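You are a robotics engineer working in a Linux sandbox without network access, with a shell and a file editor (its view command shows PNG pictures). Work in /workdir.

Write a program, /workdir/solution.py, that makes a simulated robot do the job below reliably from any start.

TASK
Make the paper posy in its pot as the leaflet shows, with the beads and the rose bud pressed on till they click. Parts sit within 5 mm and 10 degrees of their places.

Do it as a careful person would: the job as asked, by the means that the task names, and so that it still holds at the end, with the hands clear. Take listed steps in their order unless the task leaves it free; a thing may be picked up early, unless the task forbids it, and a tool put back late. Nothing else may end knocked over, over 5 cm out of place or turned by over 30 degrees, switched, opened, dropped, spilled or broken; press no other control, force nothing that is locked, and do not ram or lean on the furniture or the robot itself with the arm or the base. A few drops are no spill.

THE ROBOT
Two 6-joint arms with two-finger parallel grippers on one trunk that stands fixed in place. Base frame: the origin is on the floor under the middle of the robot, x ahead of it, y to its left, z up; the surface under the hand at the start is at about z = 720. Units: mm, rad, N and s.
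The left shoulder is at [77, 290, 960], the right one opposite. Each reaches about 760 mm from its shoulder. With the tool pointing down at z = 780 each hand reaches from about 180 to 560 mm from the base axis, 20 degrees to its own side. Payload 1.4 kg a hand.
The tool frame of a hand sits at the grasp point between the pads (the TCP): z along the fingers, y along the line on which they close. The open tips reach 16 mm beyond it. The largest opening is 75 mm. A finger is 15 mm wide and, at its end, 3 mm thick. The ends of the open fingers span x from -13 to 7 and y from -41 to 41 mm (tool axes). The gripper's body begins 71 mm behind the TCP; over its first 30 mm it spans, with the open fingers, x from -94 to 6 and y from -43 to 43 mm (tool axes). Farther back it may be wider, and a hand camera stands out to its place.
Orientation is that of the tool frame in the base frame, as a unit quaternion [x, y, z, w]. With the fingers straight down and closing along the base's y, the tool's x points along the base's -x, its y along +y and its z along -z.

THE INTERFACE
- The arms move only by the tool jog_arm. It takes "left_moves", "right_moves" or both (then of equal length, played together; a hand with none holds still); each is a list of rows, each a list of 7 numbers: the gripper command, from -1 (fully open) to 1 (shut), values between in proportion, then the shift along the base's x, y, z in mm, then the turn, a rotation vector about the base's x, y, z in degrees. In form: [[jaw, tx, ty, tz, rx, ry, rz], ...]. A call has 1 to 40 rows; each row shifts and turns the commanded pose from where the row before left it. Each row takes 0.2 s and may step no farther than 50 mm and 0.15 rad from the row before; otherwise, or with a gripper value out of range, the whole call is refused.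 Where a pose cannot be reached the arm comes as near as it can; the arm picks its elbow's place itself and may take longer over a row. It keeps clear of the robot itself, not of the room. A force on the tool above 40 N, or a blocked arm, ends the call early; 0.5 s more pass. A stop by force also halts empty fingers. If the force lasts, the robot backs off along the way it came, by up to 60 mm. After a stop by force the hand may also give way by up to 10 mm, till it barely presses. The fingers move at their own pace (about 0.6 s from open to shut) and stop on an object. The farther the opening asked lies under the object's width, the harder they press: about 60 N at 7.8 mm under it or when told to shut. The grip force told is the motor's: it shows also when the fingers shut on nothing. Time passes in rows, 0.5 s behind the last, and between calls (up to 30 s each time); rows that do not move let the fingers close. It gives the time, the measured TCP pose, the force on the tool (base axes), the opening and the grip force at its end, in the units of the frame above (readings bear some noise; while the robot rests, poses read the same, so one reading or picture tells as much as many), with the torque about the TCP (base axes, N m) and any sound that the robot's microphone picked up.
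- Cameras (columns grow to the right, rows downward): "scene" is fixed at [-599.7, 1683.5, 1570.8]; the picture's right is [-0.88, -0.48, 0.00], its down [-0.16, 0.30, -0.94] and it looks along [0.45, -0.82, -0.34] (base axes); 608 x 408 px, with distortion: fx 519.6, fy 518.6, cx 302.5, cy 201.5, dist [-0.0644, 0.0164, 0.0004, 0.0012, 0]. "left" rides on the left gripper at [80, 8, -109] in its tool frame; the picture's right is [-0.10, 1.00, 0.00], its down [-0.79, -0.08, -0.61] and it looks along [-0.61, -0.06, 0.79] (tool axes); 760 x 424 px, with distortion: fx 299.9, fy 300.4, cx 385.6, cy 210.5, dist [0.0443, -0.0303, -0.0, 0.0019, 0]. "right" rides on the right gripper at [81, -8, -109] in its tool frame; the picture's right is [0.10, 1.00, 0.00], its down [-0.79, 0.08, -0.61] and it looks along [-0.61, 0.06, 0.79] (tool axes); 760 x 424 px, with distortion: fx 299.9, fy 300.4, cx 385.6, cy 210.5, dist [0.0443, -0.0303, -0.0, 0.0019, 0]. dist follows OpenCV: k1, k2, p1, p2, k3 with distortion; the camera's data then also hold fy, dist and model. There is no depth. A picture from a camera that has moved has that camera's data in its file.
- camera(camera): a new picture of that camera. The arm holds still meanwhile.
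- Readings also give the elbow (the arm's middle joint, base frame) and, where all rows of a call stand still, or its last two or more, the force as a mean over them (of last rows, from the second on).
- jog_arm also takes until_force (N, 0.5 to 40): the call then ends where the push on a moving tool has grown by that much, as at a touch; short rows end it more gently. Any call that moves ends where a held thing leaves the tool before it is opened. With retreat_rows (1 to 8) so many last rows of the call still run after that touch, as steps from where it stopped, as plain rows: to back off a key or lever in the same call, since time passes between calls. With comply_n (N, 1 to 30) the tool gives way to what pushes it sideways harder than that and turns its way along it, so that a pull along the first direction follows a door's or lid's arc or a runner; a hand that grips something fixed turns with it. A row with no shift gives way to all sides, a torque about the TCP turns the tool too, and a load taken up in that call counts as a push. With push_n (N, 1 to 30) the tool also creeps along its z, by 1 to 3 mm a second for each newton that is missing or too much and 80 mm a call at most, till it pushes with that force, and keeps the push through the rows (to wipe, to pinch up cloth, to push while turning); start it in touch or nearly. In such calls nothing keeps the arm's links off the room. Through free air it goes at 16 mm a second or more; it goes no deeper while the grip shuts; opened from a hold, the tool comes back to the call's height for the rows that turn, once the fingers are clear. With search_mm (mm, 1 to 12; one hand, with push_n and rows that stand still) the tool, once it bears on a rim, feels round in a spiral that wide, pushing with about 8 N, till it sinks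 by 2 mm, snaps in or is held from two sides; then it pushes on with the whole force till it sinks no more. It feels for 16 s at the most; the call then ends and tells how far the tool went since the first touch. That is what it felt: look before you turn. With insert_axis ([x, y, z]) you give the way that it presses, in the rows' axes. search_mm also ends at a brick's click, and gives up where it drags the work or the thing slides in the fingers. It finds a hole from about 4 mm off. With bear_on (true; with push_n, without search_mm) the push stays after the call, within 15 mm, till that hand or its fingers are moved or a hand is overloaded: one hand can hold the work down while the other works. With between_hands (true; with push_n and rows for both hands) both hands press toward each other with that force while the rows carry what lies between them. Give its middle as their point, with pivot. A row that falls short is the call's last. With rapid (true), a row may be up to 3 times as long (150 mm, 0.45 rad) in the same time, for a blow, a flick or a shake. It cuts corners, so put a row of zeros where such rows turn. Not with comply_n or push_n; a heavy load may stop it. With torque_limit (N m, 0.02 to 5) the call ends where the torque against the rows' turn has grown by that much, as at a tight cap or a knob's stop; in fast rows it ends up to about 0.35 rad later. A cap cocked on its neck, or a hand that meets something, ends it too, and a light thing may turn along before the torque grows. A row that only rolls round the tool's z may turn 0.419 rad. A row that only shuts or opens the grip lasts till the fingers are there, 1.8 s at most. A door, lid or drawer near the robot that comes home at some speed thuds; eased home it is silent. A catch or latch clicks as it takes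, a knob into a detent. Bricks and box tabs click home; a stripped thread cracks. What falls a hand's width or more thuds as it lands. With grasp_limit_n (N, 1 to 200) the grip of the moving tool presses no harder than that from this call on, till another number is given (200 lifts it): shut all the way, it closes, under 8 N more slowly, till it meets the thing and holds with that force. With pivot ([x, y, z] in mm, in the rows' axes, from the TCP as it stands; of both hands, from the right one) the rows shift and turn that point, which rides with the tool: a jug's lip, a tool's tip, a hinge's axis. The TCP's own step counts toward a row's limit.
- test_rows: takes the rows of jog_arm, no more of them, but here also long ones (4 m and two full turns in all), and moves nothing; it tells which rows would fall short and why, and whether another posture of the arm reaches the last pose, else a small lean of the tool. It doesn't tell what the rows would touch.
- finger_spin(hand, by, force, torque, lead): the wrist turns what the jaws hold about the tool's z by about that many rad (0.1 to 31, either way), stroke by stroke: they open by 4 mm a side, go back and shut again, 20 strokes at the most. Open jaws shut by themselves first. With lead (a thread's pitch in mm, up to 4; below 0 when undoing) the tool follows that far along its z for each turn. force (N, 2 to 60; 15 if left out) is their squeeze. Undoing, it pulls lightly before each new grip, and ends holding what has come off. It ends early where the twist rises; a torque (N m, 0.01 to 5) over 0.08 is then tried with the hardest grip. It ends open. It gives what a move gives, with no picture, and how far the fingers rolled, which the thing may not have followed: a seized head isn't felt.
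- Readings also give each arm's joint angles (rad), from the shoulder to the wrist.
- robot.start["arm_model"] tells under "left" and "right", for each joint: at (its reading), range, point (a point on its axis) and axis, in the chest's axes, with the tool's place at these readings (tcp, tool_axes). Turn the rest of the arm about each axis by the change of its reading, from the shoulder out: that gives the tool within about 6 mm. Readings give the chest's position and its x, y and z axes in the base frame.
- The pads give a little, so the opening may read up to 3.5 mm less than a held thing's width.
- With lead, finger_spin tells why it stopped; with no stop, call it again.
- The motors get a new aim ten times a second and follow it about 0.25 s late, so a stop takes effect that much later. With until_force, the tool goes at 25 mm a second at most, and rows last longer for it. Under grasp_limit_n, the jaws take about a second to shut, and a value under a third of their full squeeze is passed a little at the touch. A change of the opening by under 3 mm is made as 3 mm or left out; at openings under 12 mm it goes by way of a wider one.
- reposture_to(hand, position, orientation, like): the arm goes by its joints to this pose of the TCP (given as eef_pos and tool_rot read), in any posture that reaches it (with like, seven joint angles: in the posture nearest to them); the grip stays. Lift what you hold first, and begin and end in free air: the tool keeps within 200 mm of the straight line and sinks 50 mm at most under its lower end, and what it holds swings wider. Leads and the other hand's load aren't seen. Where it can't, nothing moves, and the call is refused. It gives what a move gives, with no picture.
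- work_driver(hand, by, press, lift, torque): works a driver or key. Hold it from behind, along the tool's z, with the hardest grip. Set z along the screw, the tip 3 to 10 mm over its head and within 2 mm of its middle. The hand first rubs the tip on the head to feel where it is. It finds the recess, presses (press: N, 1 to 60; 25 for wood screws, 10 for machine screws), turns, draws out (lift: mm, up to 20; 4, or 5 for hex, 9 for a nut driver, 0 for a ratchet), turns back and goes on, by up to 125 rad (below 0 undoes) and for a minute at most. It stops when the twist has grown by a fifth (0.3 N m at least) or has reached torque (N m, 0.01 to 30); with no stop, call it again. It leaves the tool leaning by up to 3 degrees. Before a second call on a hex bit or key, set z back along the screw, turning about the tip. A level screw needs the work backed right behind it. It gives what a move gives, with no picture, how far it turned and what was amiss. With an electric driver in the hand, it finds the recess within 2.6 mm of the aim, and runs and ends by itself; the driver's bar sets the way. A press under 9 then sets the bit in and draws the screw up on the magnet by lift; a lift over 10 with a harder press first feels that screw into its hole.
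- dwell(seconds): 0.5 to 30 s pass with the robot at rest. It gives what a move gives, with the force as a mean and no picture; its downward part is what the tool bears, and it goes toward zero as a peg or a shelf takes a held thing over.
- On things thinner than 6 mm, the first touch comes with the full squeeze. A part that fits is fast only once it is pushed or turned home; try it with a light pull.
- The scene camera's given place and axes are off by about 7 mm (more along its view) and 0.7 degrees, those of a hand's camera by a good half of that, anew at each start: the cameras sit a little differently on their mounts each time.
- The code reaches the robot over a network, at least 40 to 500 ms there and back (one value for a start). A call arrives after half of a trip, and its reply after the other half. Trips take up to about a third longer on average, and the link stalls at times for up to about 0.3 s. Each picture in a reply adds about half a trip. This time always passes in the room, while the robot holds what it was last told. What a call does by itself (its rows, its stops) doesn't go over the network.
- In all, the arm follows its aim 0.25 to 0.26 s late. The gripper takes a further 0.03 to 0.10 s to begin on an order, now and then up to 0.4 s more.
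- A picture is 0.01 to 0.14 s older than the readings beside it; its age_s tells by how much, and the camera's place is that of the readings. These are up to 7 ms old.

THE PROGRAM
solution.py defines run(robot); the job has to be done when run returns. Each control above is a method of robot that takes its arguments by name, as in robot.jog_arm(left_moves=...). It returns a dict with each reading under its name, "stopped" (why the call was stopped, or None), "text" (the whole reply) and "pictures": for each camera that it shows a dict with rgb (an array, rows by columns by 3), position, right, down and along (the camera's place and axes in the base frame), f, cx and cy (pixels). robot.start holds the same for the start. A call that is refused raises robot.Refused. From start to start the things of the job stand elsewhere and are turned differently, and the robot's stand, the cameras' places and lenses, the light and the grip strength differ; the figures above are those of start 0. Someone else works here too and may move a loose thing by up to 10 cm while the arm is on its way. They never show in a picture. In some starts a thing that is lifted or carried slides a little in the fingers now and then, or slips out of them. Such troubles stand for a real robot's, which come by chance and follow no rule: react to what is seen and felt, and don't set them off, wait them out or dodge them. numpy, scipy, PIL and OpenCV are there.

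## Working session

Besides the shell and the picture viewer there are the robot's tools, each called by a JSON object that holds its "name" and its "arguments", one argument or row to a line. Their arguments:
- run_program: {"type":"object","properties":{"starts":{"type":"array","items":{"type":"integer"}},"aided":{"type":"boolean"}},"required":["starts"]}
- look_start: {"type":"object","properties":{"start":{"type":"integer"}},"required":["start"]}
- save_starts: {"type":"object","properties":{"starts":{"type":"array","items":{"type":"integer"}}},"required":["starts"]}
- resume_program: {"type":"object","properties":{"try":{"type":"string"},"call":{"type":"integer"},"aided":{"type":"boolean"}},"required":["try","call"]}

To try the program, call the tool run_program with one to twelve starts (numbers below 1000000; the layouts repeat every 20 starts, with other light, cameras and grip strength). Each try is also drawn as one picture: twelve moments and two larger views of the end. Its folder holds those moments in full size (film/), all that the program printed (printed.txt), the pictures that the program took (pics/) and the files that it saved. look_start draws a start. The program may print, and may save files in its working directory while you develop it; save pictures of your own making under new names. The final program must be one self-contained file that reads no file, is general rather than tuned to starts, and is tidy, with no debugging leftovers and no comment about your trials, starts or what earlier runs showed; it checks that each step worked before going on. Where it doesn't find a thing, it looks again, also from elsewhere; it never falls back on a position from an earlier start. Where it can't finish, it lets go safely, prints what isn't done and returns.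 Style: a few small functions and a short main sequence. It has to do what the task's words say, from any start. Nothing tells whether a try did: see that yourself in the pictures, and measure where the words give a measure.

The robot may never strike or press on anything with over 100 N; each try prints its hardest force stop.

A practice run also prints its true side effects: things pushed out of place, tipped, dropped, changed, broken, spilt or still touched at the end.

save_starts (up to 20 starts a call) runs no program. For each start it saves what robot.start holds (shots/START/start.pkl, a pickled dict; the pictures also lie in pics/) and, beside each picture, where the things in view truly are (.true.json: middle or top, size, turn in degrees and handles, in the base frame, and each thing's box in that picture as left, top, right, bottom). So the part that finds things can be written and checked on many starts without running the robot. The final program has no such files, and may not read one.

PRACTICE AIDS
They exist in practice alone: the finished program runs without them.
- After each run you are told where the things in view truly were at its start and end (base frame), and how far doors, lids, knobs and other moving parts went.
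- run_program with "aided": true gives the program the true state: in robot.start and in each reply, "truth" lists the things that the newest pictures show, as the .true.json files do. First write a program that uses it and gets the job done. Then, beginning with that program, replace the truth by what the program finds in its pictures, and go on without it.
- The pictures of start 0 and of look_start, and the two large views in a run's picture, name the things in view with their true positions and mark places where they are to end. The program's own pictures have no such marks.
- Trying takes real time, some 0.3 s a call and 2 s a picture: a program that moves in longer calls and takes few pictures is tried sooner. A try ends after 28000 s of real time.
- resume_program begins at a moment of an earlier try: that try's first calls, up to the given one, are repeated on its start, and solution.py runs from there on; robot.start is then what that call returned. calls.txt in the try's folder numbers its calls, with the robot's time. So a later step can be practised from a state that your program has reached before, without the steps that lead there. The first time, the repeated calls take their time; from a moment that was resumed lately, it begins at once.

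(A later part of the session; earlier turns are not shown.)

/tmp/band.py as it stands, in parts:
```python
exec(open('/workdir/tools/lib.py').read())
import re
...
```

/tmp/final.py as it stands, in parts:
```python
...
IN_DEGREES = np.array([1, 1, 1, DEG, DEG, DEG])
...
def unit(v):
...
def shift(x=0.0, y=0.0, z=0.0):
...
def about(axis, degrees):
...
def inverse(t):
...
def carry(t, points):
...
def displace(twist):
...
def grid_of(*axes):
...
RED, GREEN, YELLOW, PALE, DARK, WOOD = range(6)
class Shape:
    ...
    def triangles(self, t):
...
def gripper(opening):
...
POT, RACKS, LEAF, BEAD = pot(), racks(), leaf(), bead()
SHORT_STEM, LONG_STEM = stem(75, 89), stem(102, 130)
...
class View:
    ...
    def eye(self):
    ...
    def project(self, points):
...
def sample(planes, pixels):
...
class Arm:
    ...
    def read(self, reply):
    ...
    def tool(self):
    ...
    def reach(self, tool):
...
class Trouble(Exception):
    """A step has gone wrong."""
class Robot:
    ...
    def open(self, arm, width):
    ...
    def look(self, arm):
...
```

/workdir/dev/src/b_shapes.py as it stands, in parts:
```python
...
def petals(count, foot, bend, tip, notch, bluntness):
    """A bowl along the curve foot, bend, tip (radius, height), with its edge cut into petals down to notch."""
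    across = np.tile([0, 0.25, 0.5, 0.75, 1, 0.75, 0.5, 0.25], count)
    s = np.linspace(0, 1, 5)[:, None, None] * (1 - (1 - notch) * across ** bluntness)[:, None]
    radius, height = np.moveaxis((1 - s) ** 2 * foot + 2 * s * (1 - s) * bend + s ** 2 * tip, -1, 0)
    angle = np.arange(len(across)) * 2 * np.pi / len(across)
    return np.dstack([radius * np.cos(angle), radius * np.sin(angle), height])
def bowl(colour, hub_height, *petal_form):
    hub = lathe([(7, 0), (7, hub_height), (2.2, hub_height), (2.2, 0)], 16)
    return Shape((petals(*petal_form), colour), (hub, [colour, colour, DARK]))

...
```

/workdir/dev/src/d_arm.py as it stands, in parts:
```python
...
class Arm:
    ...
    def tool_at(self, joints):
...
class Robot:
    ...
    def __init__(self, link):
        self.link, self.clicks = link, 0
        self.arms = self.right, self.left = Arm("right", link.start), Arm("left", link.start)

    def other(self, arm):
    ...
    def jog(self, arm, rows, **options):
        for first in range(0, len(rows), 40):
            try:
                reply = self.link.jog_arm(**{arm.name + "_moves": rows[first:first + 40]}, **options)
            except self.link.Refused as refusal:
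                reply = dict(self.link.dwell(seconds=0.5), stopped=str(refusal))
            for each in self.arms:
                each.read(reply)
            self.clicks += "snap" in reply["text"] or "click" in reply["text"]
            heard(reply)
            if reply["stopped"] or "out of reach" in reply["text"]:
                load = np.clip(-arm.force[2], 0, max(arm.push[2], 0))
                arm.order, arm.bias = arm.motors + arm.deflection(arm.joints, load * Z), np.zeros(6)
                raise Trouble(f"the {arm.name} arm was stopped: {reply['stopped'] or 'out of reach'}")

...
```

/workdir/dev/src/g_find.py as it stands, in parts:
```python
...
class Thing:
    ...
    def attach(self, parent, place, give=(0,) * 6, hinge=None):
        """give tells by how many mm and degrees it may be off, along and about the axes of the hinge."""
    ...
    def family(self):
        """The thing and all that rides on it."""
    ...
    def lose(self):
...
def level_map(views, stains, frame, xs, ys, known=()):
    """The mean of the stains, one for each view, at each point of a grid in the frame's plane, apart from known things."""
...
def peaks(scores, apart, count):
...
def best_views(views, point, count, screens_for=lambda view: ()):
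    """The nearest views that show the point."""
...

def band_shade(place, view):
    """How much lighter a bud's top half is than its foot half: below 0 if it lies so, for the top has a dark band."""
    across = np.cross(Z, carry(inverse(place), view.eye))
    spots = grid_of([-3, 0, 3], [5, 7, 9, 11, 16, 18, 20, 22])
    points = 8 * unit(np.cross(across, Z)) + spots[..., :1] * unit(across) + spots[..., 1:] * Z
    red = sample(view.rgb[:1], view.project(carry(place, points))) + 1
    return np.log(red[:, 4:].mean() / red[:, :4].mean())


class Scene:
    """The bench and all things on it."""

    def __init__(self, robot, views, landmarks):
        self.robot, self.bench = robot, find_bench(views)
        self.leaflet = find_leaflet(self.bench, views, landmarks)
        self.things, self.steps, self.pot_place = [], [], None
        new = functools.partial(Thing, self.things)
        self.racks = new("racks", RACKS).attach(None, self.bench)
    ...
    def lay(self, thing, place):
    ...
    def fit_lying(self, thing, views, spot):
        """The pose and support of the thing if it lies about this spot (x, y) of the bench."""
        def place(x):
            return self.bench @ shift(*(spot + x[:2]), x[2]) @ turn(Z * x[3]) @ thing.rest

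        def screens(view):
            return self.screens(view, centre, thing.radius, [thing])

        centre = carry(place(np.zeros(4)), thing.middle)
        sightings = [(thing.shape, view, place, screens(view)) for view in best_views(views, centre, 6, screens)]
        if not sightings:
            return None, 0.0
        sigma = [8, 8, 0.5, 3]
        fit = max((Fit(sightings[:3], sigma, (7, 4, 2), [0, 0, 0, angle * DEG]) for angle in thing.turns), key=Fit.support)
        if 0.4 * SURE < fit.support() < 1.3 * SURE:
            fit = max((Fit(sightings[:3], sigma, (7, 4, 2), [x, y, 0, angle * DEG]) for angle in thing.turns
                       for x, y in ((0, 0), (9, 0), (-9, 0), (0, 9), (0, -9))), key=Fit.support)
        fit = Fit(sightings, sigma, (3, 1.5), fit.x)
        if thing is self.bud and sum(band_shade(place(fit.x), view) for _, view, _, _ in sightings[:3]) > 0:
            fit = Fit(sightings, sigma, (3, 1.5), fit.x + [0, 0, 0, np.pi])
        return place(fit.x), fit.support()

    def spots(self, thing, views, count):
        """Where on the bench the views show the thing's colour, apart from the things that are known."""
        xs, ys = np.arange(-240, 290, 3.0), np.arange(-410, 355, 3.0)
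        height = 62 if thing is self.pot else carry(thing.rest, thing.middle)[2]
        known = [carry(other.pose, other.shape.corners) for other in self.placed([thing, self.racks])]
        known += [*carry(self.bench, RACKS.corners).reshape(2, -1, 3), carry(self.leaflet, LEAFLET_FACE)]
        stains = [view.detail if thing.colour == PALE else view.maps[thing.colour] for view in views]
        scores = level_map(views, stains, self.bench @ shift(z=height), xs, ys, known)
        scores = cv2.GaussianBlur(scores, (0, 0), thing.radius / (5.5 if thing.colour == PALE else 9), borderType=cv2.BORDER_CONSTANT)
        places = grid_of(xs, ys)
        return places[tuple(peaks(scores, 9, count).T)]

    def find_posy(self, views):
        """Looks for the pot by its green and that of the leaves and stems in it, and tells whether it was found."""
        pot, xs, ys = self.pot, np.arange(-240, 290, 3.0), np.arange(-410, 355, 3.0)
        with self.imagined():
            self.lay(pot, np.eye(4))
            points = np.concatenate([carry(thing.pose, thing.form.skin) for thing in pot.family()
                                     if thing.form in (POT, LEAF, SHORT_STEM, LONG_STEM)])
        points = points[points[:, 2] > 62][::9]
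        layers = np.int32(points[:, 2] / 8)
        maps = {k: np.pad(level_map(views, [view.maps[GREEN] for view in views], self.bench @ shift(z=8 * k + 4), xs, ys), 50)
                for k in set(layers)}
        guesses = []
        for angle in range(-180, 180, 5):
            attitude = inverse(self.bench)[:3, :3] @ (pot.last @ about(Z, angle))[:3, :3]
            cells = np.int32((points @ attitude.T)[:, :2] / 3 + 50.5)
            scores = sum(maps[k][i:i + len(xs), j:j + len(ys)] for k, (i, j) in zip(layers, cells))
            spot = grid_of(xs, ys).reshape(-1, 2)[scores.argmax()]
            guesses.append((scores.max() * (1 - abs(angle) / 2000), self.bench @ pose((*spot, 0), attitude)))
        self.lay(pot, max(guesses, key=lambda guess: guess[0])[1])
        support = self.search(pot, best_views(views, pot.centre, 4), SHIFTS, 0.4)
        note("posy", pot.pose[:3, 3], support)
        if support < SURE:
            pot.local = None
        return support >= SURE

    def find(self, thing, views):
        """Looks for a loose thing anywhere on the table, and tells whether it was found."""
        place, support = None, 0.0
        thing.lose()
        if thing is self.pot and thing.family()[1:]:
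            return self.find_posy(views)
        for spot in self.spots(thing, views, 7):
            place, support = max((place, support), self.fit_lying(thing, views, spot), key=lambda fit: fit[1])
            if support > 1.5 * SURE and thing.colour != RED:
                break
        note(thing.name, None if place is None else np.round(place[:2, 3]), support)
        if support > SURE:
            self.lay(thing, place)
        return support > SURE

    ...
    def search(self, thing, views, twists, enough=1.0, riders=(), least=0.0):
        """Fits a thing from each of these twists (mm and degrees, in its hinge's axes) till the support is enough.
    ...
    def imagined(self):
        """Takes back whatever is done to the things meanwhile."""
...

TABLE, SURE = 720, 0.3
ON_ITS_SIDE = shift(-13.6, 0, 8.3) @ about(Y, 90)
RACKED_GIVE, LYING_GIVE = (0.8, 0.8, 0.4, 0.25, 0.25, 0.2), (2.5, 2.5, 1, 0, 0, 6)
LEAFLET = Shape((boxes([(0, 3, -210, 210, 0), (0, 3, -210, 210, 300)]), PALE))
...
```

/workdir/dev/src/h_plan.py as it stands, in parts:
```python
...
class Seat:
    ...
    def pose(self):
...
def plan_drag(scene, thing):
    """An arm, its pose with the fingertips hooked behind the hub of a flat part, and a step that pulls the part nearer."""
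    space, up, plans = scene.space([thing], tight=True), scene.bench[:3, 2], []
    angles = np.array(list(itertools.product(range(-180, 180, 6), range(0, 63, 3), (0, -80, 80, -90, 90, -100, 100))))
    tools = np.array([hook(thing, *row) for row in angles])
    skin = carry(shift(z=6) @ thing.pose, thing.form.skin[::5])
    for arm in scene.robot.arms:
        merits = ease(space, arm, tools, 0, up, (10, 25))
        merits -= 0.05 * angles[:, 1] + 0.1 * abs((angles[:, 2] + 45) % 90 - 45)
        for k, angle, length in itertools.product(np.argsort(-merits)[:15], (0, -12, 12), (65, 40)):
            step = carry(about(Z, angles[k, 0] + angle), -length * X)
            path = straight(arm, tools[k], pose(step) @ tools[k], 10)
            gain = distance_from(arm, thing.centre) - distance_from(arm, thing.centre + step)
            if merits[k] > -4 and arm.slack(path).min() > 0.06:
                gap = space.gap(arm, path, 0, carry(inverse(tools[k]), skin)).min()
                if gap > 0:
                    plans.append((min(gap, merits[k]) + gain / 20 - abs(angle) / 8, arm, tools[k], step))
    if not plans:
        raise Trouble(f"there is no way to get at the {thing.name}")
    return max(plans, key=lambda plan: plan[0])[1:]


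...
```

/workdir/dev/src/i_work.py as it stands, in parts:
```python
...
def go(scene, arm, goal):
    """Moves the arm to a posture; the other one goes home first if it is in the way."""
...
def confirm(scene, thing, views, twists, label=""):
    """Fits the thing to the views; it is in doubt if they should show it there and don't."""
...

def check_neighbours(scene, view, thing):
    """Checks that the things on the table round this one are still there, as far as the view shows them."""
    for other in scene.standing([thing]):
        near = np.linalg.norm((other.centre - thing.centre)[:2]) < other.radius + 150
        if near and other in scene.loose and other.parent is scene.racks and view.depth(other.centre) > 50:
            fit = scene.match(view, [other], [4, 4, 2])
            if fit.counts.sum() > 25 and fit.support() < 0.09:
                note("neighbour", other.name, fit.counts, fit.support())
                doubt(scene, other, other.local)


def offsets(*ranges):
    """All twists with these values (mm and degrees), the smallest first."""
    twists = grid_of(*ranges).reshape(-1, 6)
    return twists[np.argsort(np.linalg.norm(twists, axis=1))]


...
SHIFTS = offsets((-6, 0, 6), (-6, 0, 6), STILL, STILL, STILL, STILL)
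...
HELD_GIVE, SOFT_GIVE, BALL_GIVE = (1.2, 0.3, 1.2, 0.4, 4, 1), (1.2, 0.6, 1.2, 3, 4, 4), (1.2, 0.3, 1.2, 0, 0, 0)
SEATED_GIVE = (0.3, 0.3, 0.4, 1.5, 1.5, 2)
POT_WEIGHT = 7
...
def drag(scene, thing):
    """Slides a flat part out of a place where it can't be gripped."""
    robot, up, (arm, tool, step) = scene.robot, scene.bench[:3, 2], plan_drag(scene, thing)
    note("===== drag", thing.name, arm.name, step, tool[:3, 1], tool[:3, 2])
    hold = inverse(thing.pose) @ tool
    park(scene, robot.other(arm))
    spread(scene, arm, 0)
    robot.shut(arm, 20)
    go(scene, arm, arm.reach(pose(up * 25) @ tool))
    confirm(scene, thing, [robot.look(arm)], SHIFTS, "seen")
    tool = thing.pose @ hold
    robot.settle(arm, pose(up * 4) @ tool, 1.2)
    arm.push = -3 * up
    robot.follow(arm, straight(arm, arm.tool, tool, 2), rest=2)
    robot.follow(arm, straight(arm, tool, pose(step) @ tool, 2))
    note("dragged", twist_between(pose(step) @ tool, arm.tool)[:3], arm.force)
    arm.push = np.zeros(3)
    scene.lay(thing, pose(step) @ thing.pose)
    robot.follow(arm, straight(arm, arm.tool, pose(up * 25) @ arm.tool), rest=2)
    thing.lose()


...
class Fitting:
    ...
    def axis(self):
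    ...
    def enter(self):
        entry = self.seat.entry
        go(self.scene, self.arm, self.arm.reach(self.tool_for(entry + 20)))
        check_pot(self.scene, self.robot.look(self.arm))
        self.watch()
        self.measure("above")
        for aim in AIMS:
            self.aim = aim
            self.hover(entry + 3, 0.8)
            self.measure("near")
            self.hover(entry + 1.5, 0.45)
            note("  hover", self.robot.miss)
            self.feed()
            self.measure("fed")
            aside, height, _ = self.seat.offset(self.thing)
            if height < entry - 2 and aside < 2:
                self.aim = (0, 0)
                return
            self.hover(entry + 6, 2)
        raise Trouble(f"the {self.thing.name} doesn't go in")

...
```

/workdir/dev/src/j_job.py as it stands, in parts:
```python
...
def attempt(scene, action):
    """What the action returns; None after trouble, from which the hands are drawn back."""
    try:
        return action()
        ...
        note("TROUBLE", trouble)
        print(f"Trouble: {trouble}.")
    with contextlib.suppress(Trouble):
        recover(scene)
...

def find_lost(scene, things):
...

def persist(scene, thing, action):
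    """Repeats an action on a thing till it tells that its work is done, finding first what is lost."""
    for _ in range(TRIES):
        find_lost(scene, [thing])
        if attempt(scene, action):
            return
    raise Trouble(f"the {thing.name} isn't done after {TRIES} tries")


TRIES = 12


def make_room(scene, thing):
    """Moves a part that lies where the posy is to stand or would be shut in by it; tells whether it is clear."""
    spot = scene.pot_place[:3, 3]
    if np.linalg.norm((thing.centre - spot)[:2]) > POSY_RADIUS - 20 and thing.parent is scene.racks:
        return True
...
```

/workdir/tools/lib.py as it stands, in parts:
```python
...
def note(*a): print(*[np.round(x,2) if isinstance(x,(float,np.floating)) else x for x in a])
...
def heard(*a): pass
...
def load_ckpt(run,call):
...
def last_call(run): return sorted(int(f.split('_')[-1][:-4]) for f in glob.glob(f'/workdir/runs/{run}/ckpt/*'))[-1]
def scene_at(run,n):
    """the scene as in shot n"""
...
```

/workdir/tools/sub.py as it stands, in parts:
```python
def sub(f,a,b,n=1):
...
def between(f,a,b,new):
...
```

View /workdir/view/a.png

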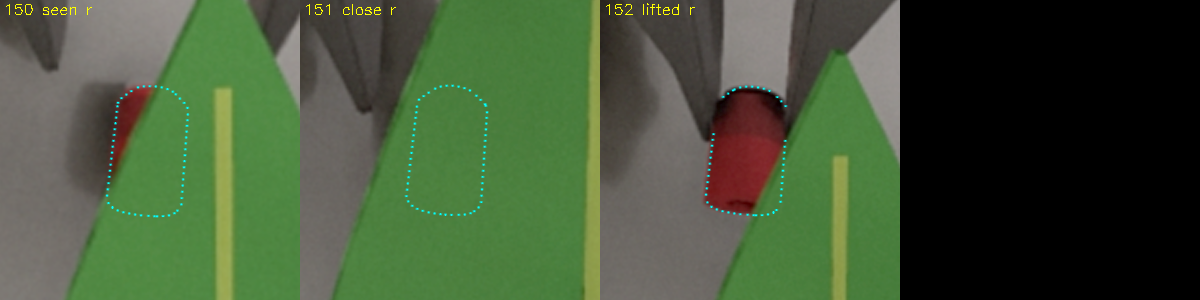

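```bash
cd /workdir && export OMP_NUM_THREADS=1 OPENBLAS_NUM_THREADS=1; cat > /tmp/e4.py <<'EOF'
import sys; sys.path.insert(0, "/workdir/tools")
from sub import sub, between
between('g_find.py', 'def band_shade(', 'class Scene:', '''def band_shade(place, view):
    """How much lighter and redder a bud's top half is than its foot half: below 0 if it lies so, for the top has a
    dull band; 0 if it is covered."""
    across = np.cross(Z, carry(inverse(place), view.eye))
    spots = grid_of([-3, 0, 3], [5, 7, 9, 11, 16, 18, 20, 22])
    points = 8 * unit(np.cross(across, Z)) + spots[..., :1] * unit(across) + spots[..., 1:] * Z
    red, green, blue = np.moveaxis(sample(view.rgb, view.project(carry(place, points))) + 1, -1, 0)
    glow = np.log(red ** 2 / (green + blue))
    return glow[:, 4:].mean() - glow[:, :4].mean() if (red > 1.2 * green).all() else 0.0


''')
sub('g_find.py', "for _, view, _, _ in sightings[:3]) > 0:", "for _, view, _, _ in sightings) > 0:")
between('g_find.py', '    def find_posy(', '    def find(self', '''    def guess_posy(self, views):
        """The pose of the pot that best suits its green and that of the leaves and stems in it."""
        pot = self.pot
        with self.imagined():
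            self.lay(pot, np.eye(4))
            points = np.concatenate([carry(thing.pose, thing.form.skin) for thing in pot.family()
                                     if thing.form in (POT, LEAF, SHORT_STEM, LONG_STEM)])
        points = points[points[:, 2] > 62][::9]
        layers, greens = np.int32(points[:, 2] / 8), [view.maps[GREEN] for view in views]
        maps = {k: np.pad(level_map(views, greens, self.bench @ shift(z=8 * k + 4), *TABLE_GRID), 50) for k in set(layers)}
        guesses, (rows, columns) = [], map(len, TABLE_GRID)
        for angle in range(-180, 180, 5):
            attitude = inverse(self.bench)[:3, :3] @ (pot.last @ about(Z, angle))[:3, :3]
            cells = np.int32((points @ attitude.T)[:, :2] / 3 + 50.5)
            scores = sum(maps[k][i:i + rows, j:j + columns] for k, (i, j) in zip(layers, cells))
            spot = grid_of(*TABLE_GRID).reshape(-1, 2)[scores.argmax()]
            guesses.append((scores.max() * (1 - abs(angle) / 2000), self.bench @ pose((*spot, 0), attitude)))
        return max(guesses, key=lambda guess: guess[0])[1]

    def find_posy(self, views):
        """Looks for the pot with parts in it, first where it last was, and tells whether it was found."""
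        pot, guess = self.pot, self.guess_posy(views)
        for place, scale in ((pot.last, 1), (guess, 1), (guess, 2.5), (pot.last, 2.5)):
            self.lay(pot, place)
            chosen = best_views(views, pot.centre, 4)
            support = self.search(pot, chosen, scale * SHIFTS, 0.4) if chosen else 0
            note("posy", pot.pose[:3, 3], support)
            if support > 0.85 * SURE:
                return True
        pot.local = None
        return False

''')
sub('g_find.py', "        xs, ys = np.arange(-240, 290, 3.0), np.arange(-410, 355, 3.0)\n        height", "        height")
sub('g_find.py', '''self.bench @ shift(z=height), xs, ys, known)
        scores = cv2.GaussianBlur(scores, (0, 0), thing.radius / (5.5 if thing.colour == PALE else 9), borderType=cv2.BORDER_CONSTANT)
        places = grid_of(xs, ys)
        return places[tuple(peaks(scores, 9, count).T)]''', '''self.bench @ shift(z=height), *TABLE_GRID, known)
        blur = thing.radius / (5.5 if thing.colour == PALE else 9)
        scores = cv2.GaussianBlur(scores, (0, 0), blur, borderType=cv2.BORDER_CONSTANT)
        return grid_of(*TABLE_GRID)[tuple(peaks(scores, 9, count).T)]''')
sub('g_find.py', "TABLE, SURE = 720, 0.3\n", "TABLE, SURE = 720, 0.3\nTABLE_GRID = np.arange(-240, 290, 3.0), np.arange(-410, 355, 3.0)\n")
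sub('i_work.py', "if fit.counts.sum() > 25 and fit.support() < 0.09:", "if fit.counts.sum() > (140 if other is scene.pot else 25) and fit.support() < 0.09:")
sub('i_work.py', '''def offsets(*ranges):''', '''def check_bud(scene, view):
    """Checks in a close view which way round the bud lies."""
    bud = scene.bud
    if bud.parent is scene.racks and band_shade(bud.pose, view) > 0.15:
        scene.lay(bud, bud.pose @ inverse(bud.rest) @ about(Z, 180) @ bud.rest)
        raise Trouble("the bud lies the other way round")


def offsets(*ranges):''')
sub('i_work.py', '''    check_neighbours(scene, view, thing)
    thing.tried''', '''    check_neighbours(scene, view, thing)
    if thing is scene.bud:
        check_bud(scene, view)
    thing.tried''')
sub('i_work.py', '''        raise Trouble(f"the {self.thing.name} doesn't go in")''', '''        self.thing.doubts += 1
        raise Trouble(f"the {self.thing.name} doesn't go in")''')
sub('h_plan.py', "range(-180, 180, 6), range(0, 63, 3), (0, -80, 80, -90, 90, -100, 100))))", "range(-90, 91, 3), range(0, 63, 3), (0, *range(-100, -59, 10), *range(60, 101, 10)))))")
sub('h_plan.py', '''    angles = np.array(list(itertools.product(range(-90, 91, 3), range(0, 63, 3), (0, *range(-100, -59, 10), *range(60, 101, 10)))))
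''', '''    rolls = (0, *range(-100, -59, 10), *range(60, 101, 10))
    angles = np.array(list(itertools.product(range(-90, 91, 3), range(0, 63, 3), rolls)))
''')
sub('h_plan.py', "np.argsort(-merits)[:15], (0, -12, 12), (65, 40))", "np.argsort(-merits)[:30], (0, -12, 12), (65, 40, 25))")
sub('h_plan.py', "if merits[k] > -4 and", "if merits[k] > -8 and")
sub('i_work.py', '''    go(scene, arm, arm.reach(pose(up * 25) @ tool))
    confirm(scene, thing, [robot.look(arm)], SHIFTS, "seen")
''', '''    go(scene, arm, arm.reach(pose(up * 25) @ tool))
    confirm(scene, thing, [robot.look(arm)], SHIFTS, "seen")
''')
EOF
python /tmp/e4.py; python tools/final.py; for n in $(awk 'length>130{print NR}' solution.py); do sed -n ${n}p solution.py; done; python /tmp/band.py 2>&1 | cut -c1-70 | grep -E "start(41|42|22|24|85)"; cat > /tmp/t5.py <<'EOF'
exec(open('/workdir/tools/lib.py').read())
import resource
for r,c in (('030_start65',last_call('030_start65')),('029_start65',665)):
    sc=load_ckpt(r,c);t=time.time();a,tool,step=plan_drag(sc,sc.calyx);print(step,tool[:3,1],time.time()-t,resource.getrusage(0).ru_maxrss//1000)
for r,n in (('030_start32',146),('030_start32',120),('029_start36',180)):
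    sc,V=scene_at(r,n);p=sc.pot.pose.copy();sc.pot.lose();print(sc.find_posy(V),None if sc.pot.pose is None else (sc.pot.pose-p)[:3,3])
EOF
python /tmp/t5.py; free -m; grep -h "real time" runs/030_*/log.txt
```

```text
undefined: []
unused defs: []
unused attrs: []
unused globals: []
2364 lines; longest 147 ; over 130: [161, 1023, 1309, 1353, 1549, 2087]
    outline = [(0, 0), (2.2, 0), (4, 3), (4, 34), (8.8, 40), (13.8, 50), (16.2, 60), (16.1, 70), (14.1, 80), (10.7, 90), (6.3, 100),
        return [self, *[rider for thing in self.things if thing.parent is self and thing.local is not None for rider in thing.family()]]
                    thing.shape, thing.local = shape, thing.hinge @ displace(twist * IN_DEGREES) @ inverse(thing.hinge) @ thing.local
    squeezed with force N; the fingers come open by one of the spares more. An awkward grip is come to aslant, the others along the part's axis."""
    blinds = [gripper(round(other.opening)).triangles(other.tool_at([*postures, other.joints][0])), LEAFLET.triangles(scene.leaflet)]
        thing.attach(seat.host, seat.pose if thing.form in (SHORT_STEM, LONG_STEM) else seat.pose @ self.spin, (0.6, 0.6, 3, 3, 3, 10))
027_start22 s -0.40 -0.43 | c -0.28 -0.61 | s -0.39 -0.15 | c -0.46 -0
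027_start24 s -0.46 -0.21 | c -0.29 0.09 | s -0.36 -0.51 | c -0.75 -0.
030_start41 s 0.00 0.38 | c 0.00 -0.00
030_start42 s 0.41 0.29 | c 0.35 0.32 | s 0.39 0.15 | c 0.34 0.15
030_start85 s -0.43 -0.37 | c -0.86 -0.33
[-39.95  -2.09   0.  ] [-0.53  0.47 -0.7 ] 2.302790880203247 113
[-39.78  -4.18   0.  ] [-0.52  0.45 -0.73] 2.065743923187256 115
posy [388.43 -94.6  717.67] 0.51
True [ 0.07 -0.33 -0.09]
posy [386.72 -93.35 717.38] 0.46
True [0.11 1.38 0.28]
posy [ 388.97 -101.83  716.11] 0.46
True [-0.05  0.    0.07]
               total        used        free      shared  buff/cache   available
Mem:            3984         447        3369          13         438        3537
Swap:              0           0           0
1644 real time 1750.92 cpu 194.26 MB 468
1888 real time 2122.71 cpu 188.85 MB 466
1649 real time 1917.65 cpu 195.95 MB 441
[312]3945 real time 14194.27 cpu 454.93 MB 410
1726 real time 1935.08 cpu 191.6 MB 396
1903 real time 2117.37 cpu 210.02 MB 393
 369 real time 345.74 cpu 55.76 MB 382
2023 real time 2315.76 cpu 217.5 MB 460
```

```bash
cd /workdir && export OMP_NUM_THREADS=1 OPENBLAS_NUM_THREADS=1; cat > /tmp/e5.py <<'EOF'
import sys; sys.path.insert(0, "/workdir/tools")
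from sub import sub, between
sub('b_shapes.py', "(14.1, 80), (10.7, 90), (6.3, 100),\n               (0.2, 112.3)]", "(14.1, 80),\n               (10.7, 90), (6.3, 100), (0.2, 112.3)]")
sub('g_find.py', "        return [self, *[rider for thing in self.things if thing.parent is self and thing.local is not None for rider in thing.family()]]",
 "        children = [thing for thing in self.things if thing.parent is self and thing.local is not None]\n        return [self, *[rider for child in children for rider in child.family()]]")
sub('g_find.py', "thing.shape, thing.local = shape, thing.hinge @ displace(twist * IN_DEGREES) @ inverse(thing.hinge) @ thing.local",
 "thing.shape = shape\n                    thing.local = thing.hinge @ displace(twist * IN_DEGREES) @ inverse(thing.hinge) @ thing.local")
sub('h_plan.py', "more. An awkward grip is come to aslant, the others along the part's axis.", "more. An awkward grip is come to aslant, the\n    others along the part's axis.")
sub('h_plan.py', "    blinds = [gripper(round(other.opening)).triangles(other.tool_at([*postures, other.joints][0])), LEAFLET.triangles(scene.leaflet)]",
 "    blinds = [gripper(round(other.opening)).triangles(other.tool_at([*postures, other.joints][0])),\n              LEAFLET.triangles(scene.leaflet)]")
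sub('i_work.py', "        thing.attach(seat.host, seat.pose if thing.form in (SHORT_STEM, LONG_STEM) else seat.pose @ self.spin, (0.6, 0.6, 3, 3, 3, 10))",
 "        place = seat.pose if thing.form in (SHORT_STEM, LONG_STEM) else seat.pose @ self.spin\n        thing.attach(seat.host, place, RELEASED_GIVE)")
sub('i_work.py', "SEATED_GIVE = (0.3, 0.3, 0.4, 1.5, 1.5, 2)", "RELEASED_GIVE, SEATED_GIVE = (0.6, 0.6, 3, 3, 3, 10), (0.3, 0.3, 0.4, 1.5, 1.5, 2)")
sub('d_arm.py', "self.link, self.clicks = link, 0", "self.link, self.clicks, self.time = link, 0, 0.0")
sub('d_arm.py', "            heard(reply)\n", "            self.time = reply[\"t\"]\n            heard(reply)\n")
between('j_job.py', 'def persist(', 'def make_room(', '''def persist(scene, thing, action):
    """Repeats an action on a thing till it tells that its work is done, finding first what is lost."""
    deadline = scene.robot.time + PATIENCE
    for _ in range(TRIES):
        find_lost(scene, [thing])
        if attempt(scene, action):
            return
        if scene.robot.time > deadline:
            break
    raise Trouble(f"the {thing.name} can't be brought to its place")


TRIES, PATIENCE = 12, 620


''')
sub('j_job.py', '''        print(f"Trouble: {trouble}.")''', '''        print(f"At {scene.robot.time:.0f} s: {trouble}.")''')
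sub('b_shapes.py', "    return np.dstack([radius * np.cos(angle), radius * np.sin(angle), height])\ndef bowl", "    return np.dstack([radius * np.cos(angle), radius * np.sin(angle), height])\n\n\ndef bowl")
EOF
python /tmp/e5.py; echo 'Robot.time=0' >> tools/lib.py; python tools/final.py; python -m py_compile solution.py; grep -n -E "note\(|shot\(|label|#dev|open\(\"|pickle" solution.py; cp -r dev/src dev/saved/src_031; cp solution.py dev/saved/final_031.py; timeout 300 python tools/dry.py 029_start65:665 2>&1 | tail -3 | cut -c1-200
```

```text
undefined: []
unused defs: []
unused attrs: []
unused globals: []
2375 lines; longest 129 ; over 130: []
    across = np.cross(Z, carry(inverse(place), view.eye))
                                               ^^^^^^^^
AttributeError: 'NoneType' object has no attribute 'eye'
```

```bash
cd /workdir && ls && cmp solution.py dev/saved/final_031.py && echo same
```

```text
__pycache__
data
dev
pics
runs
shots
solution.py
start0
tools
view
same
```

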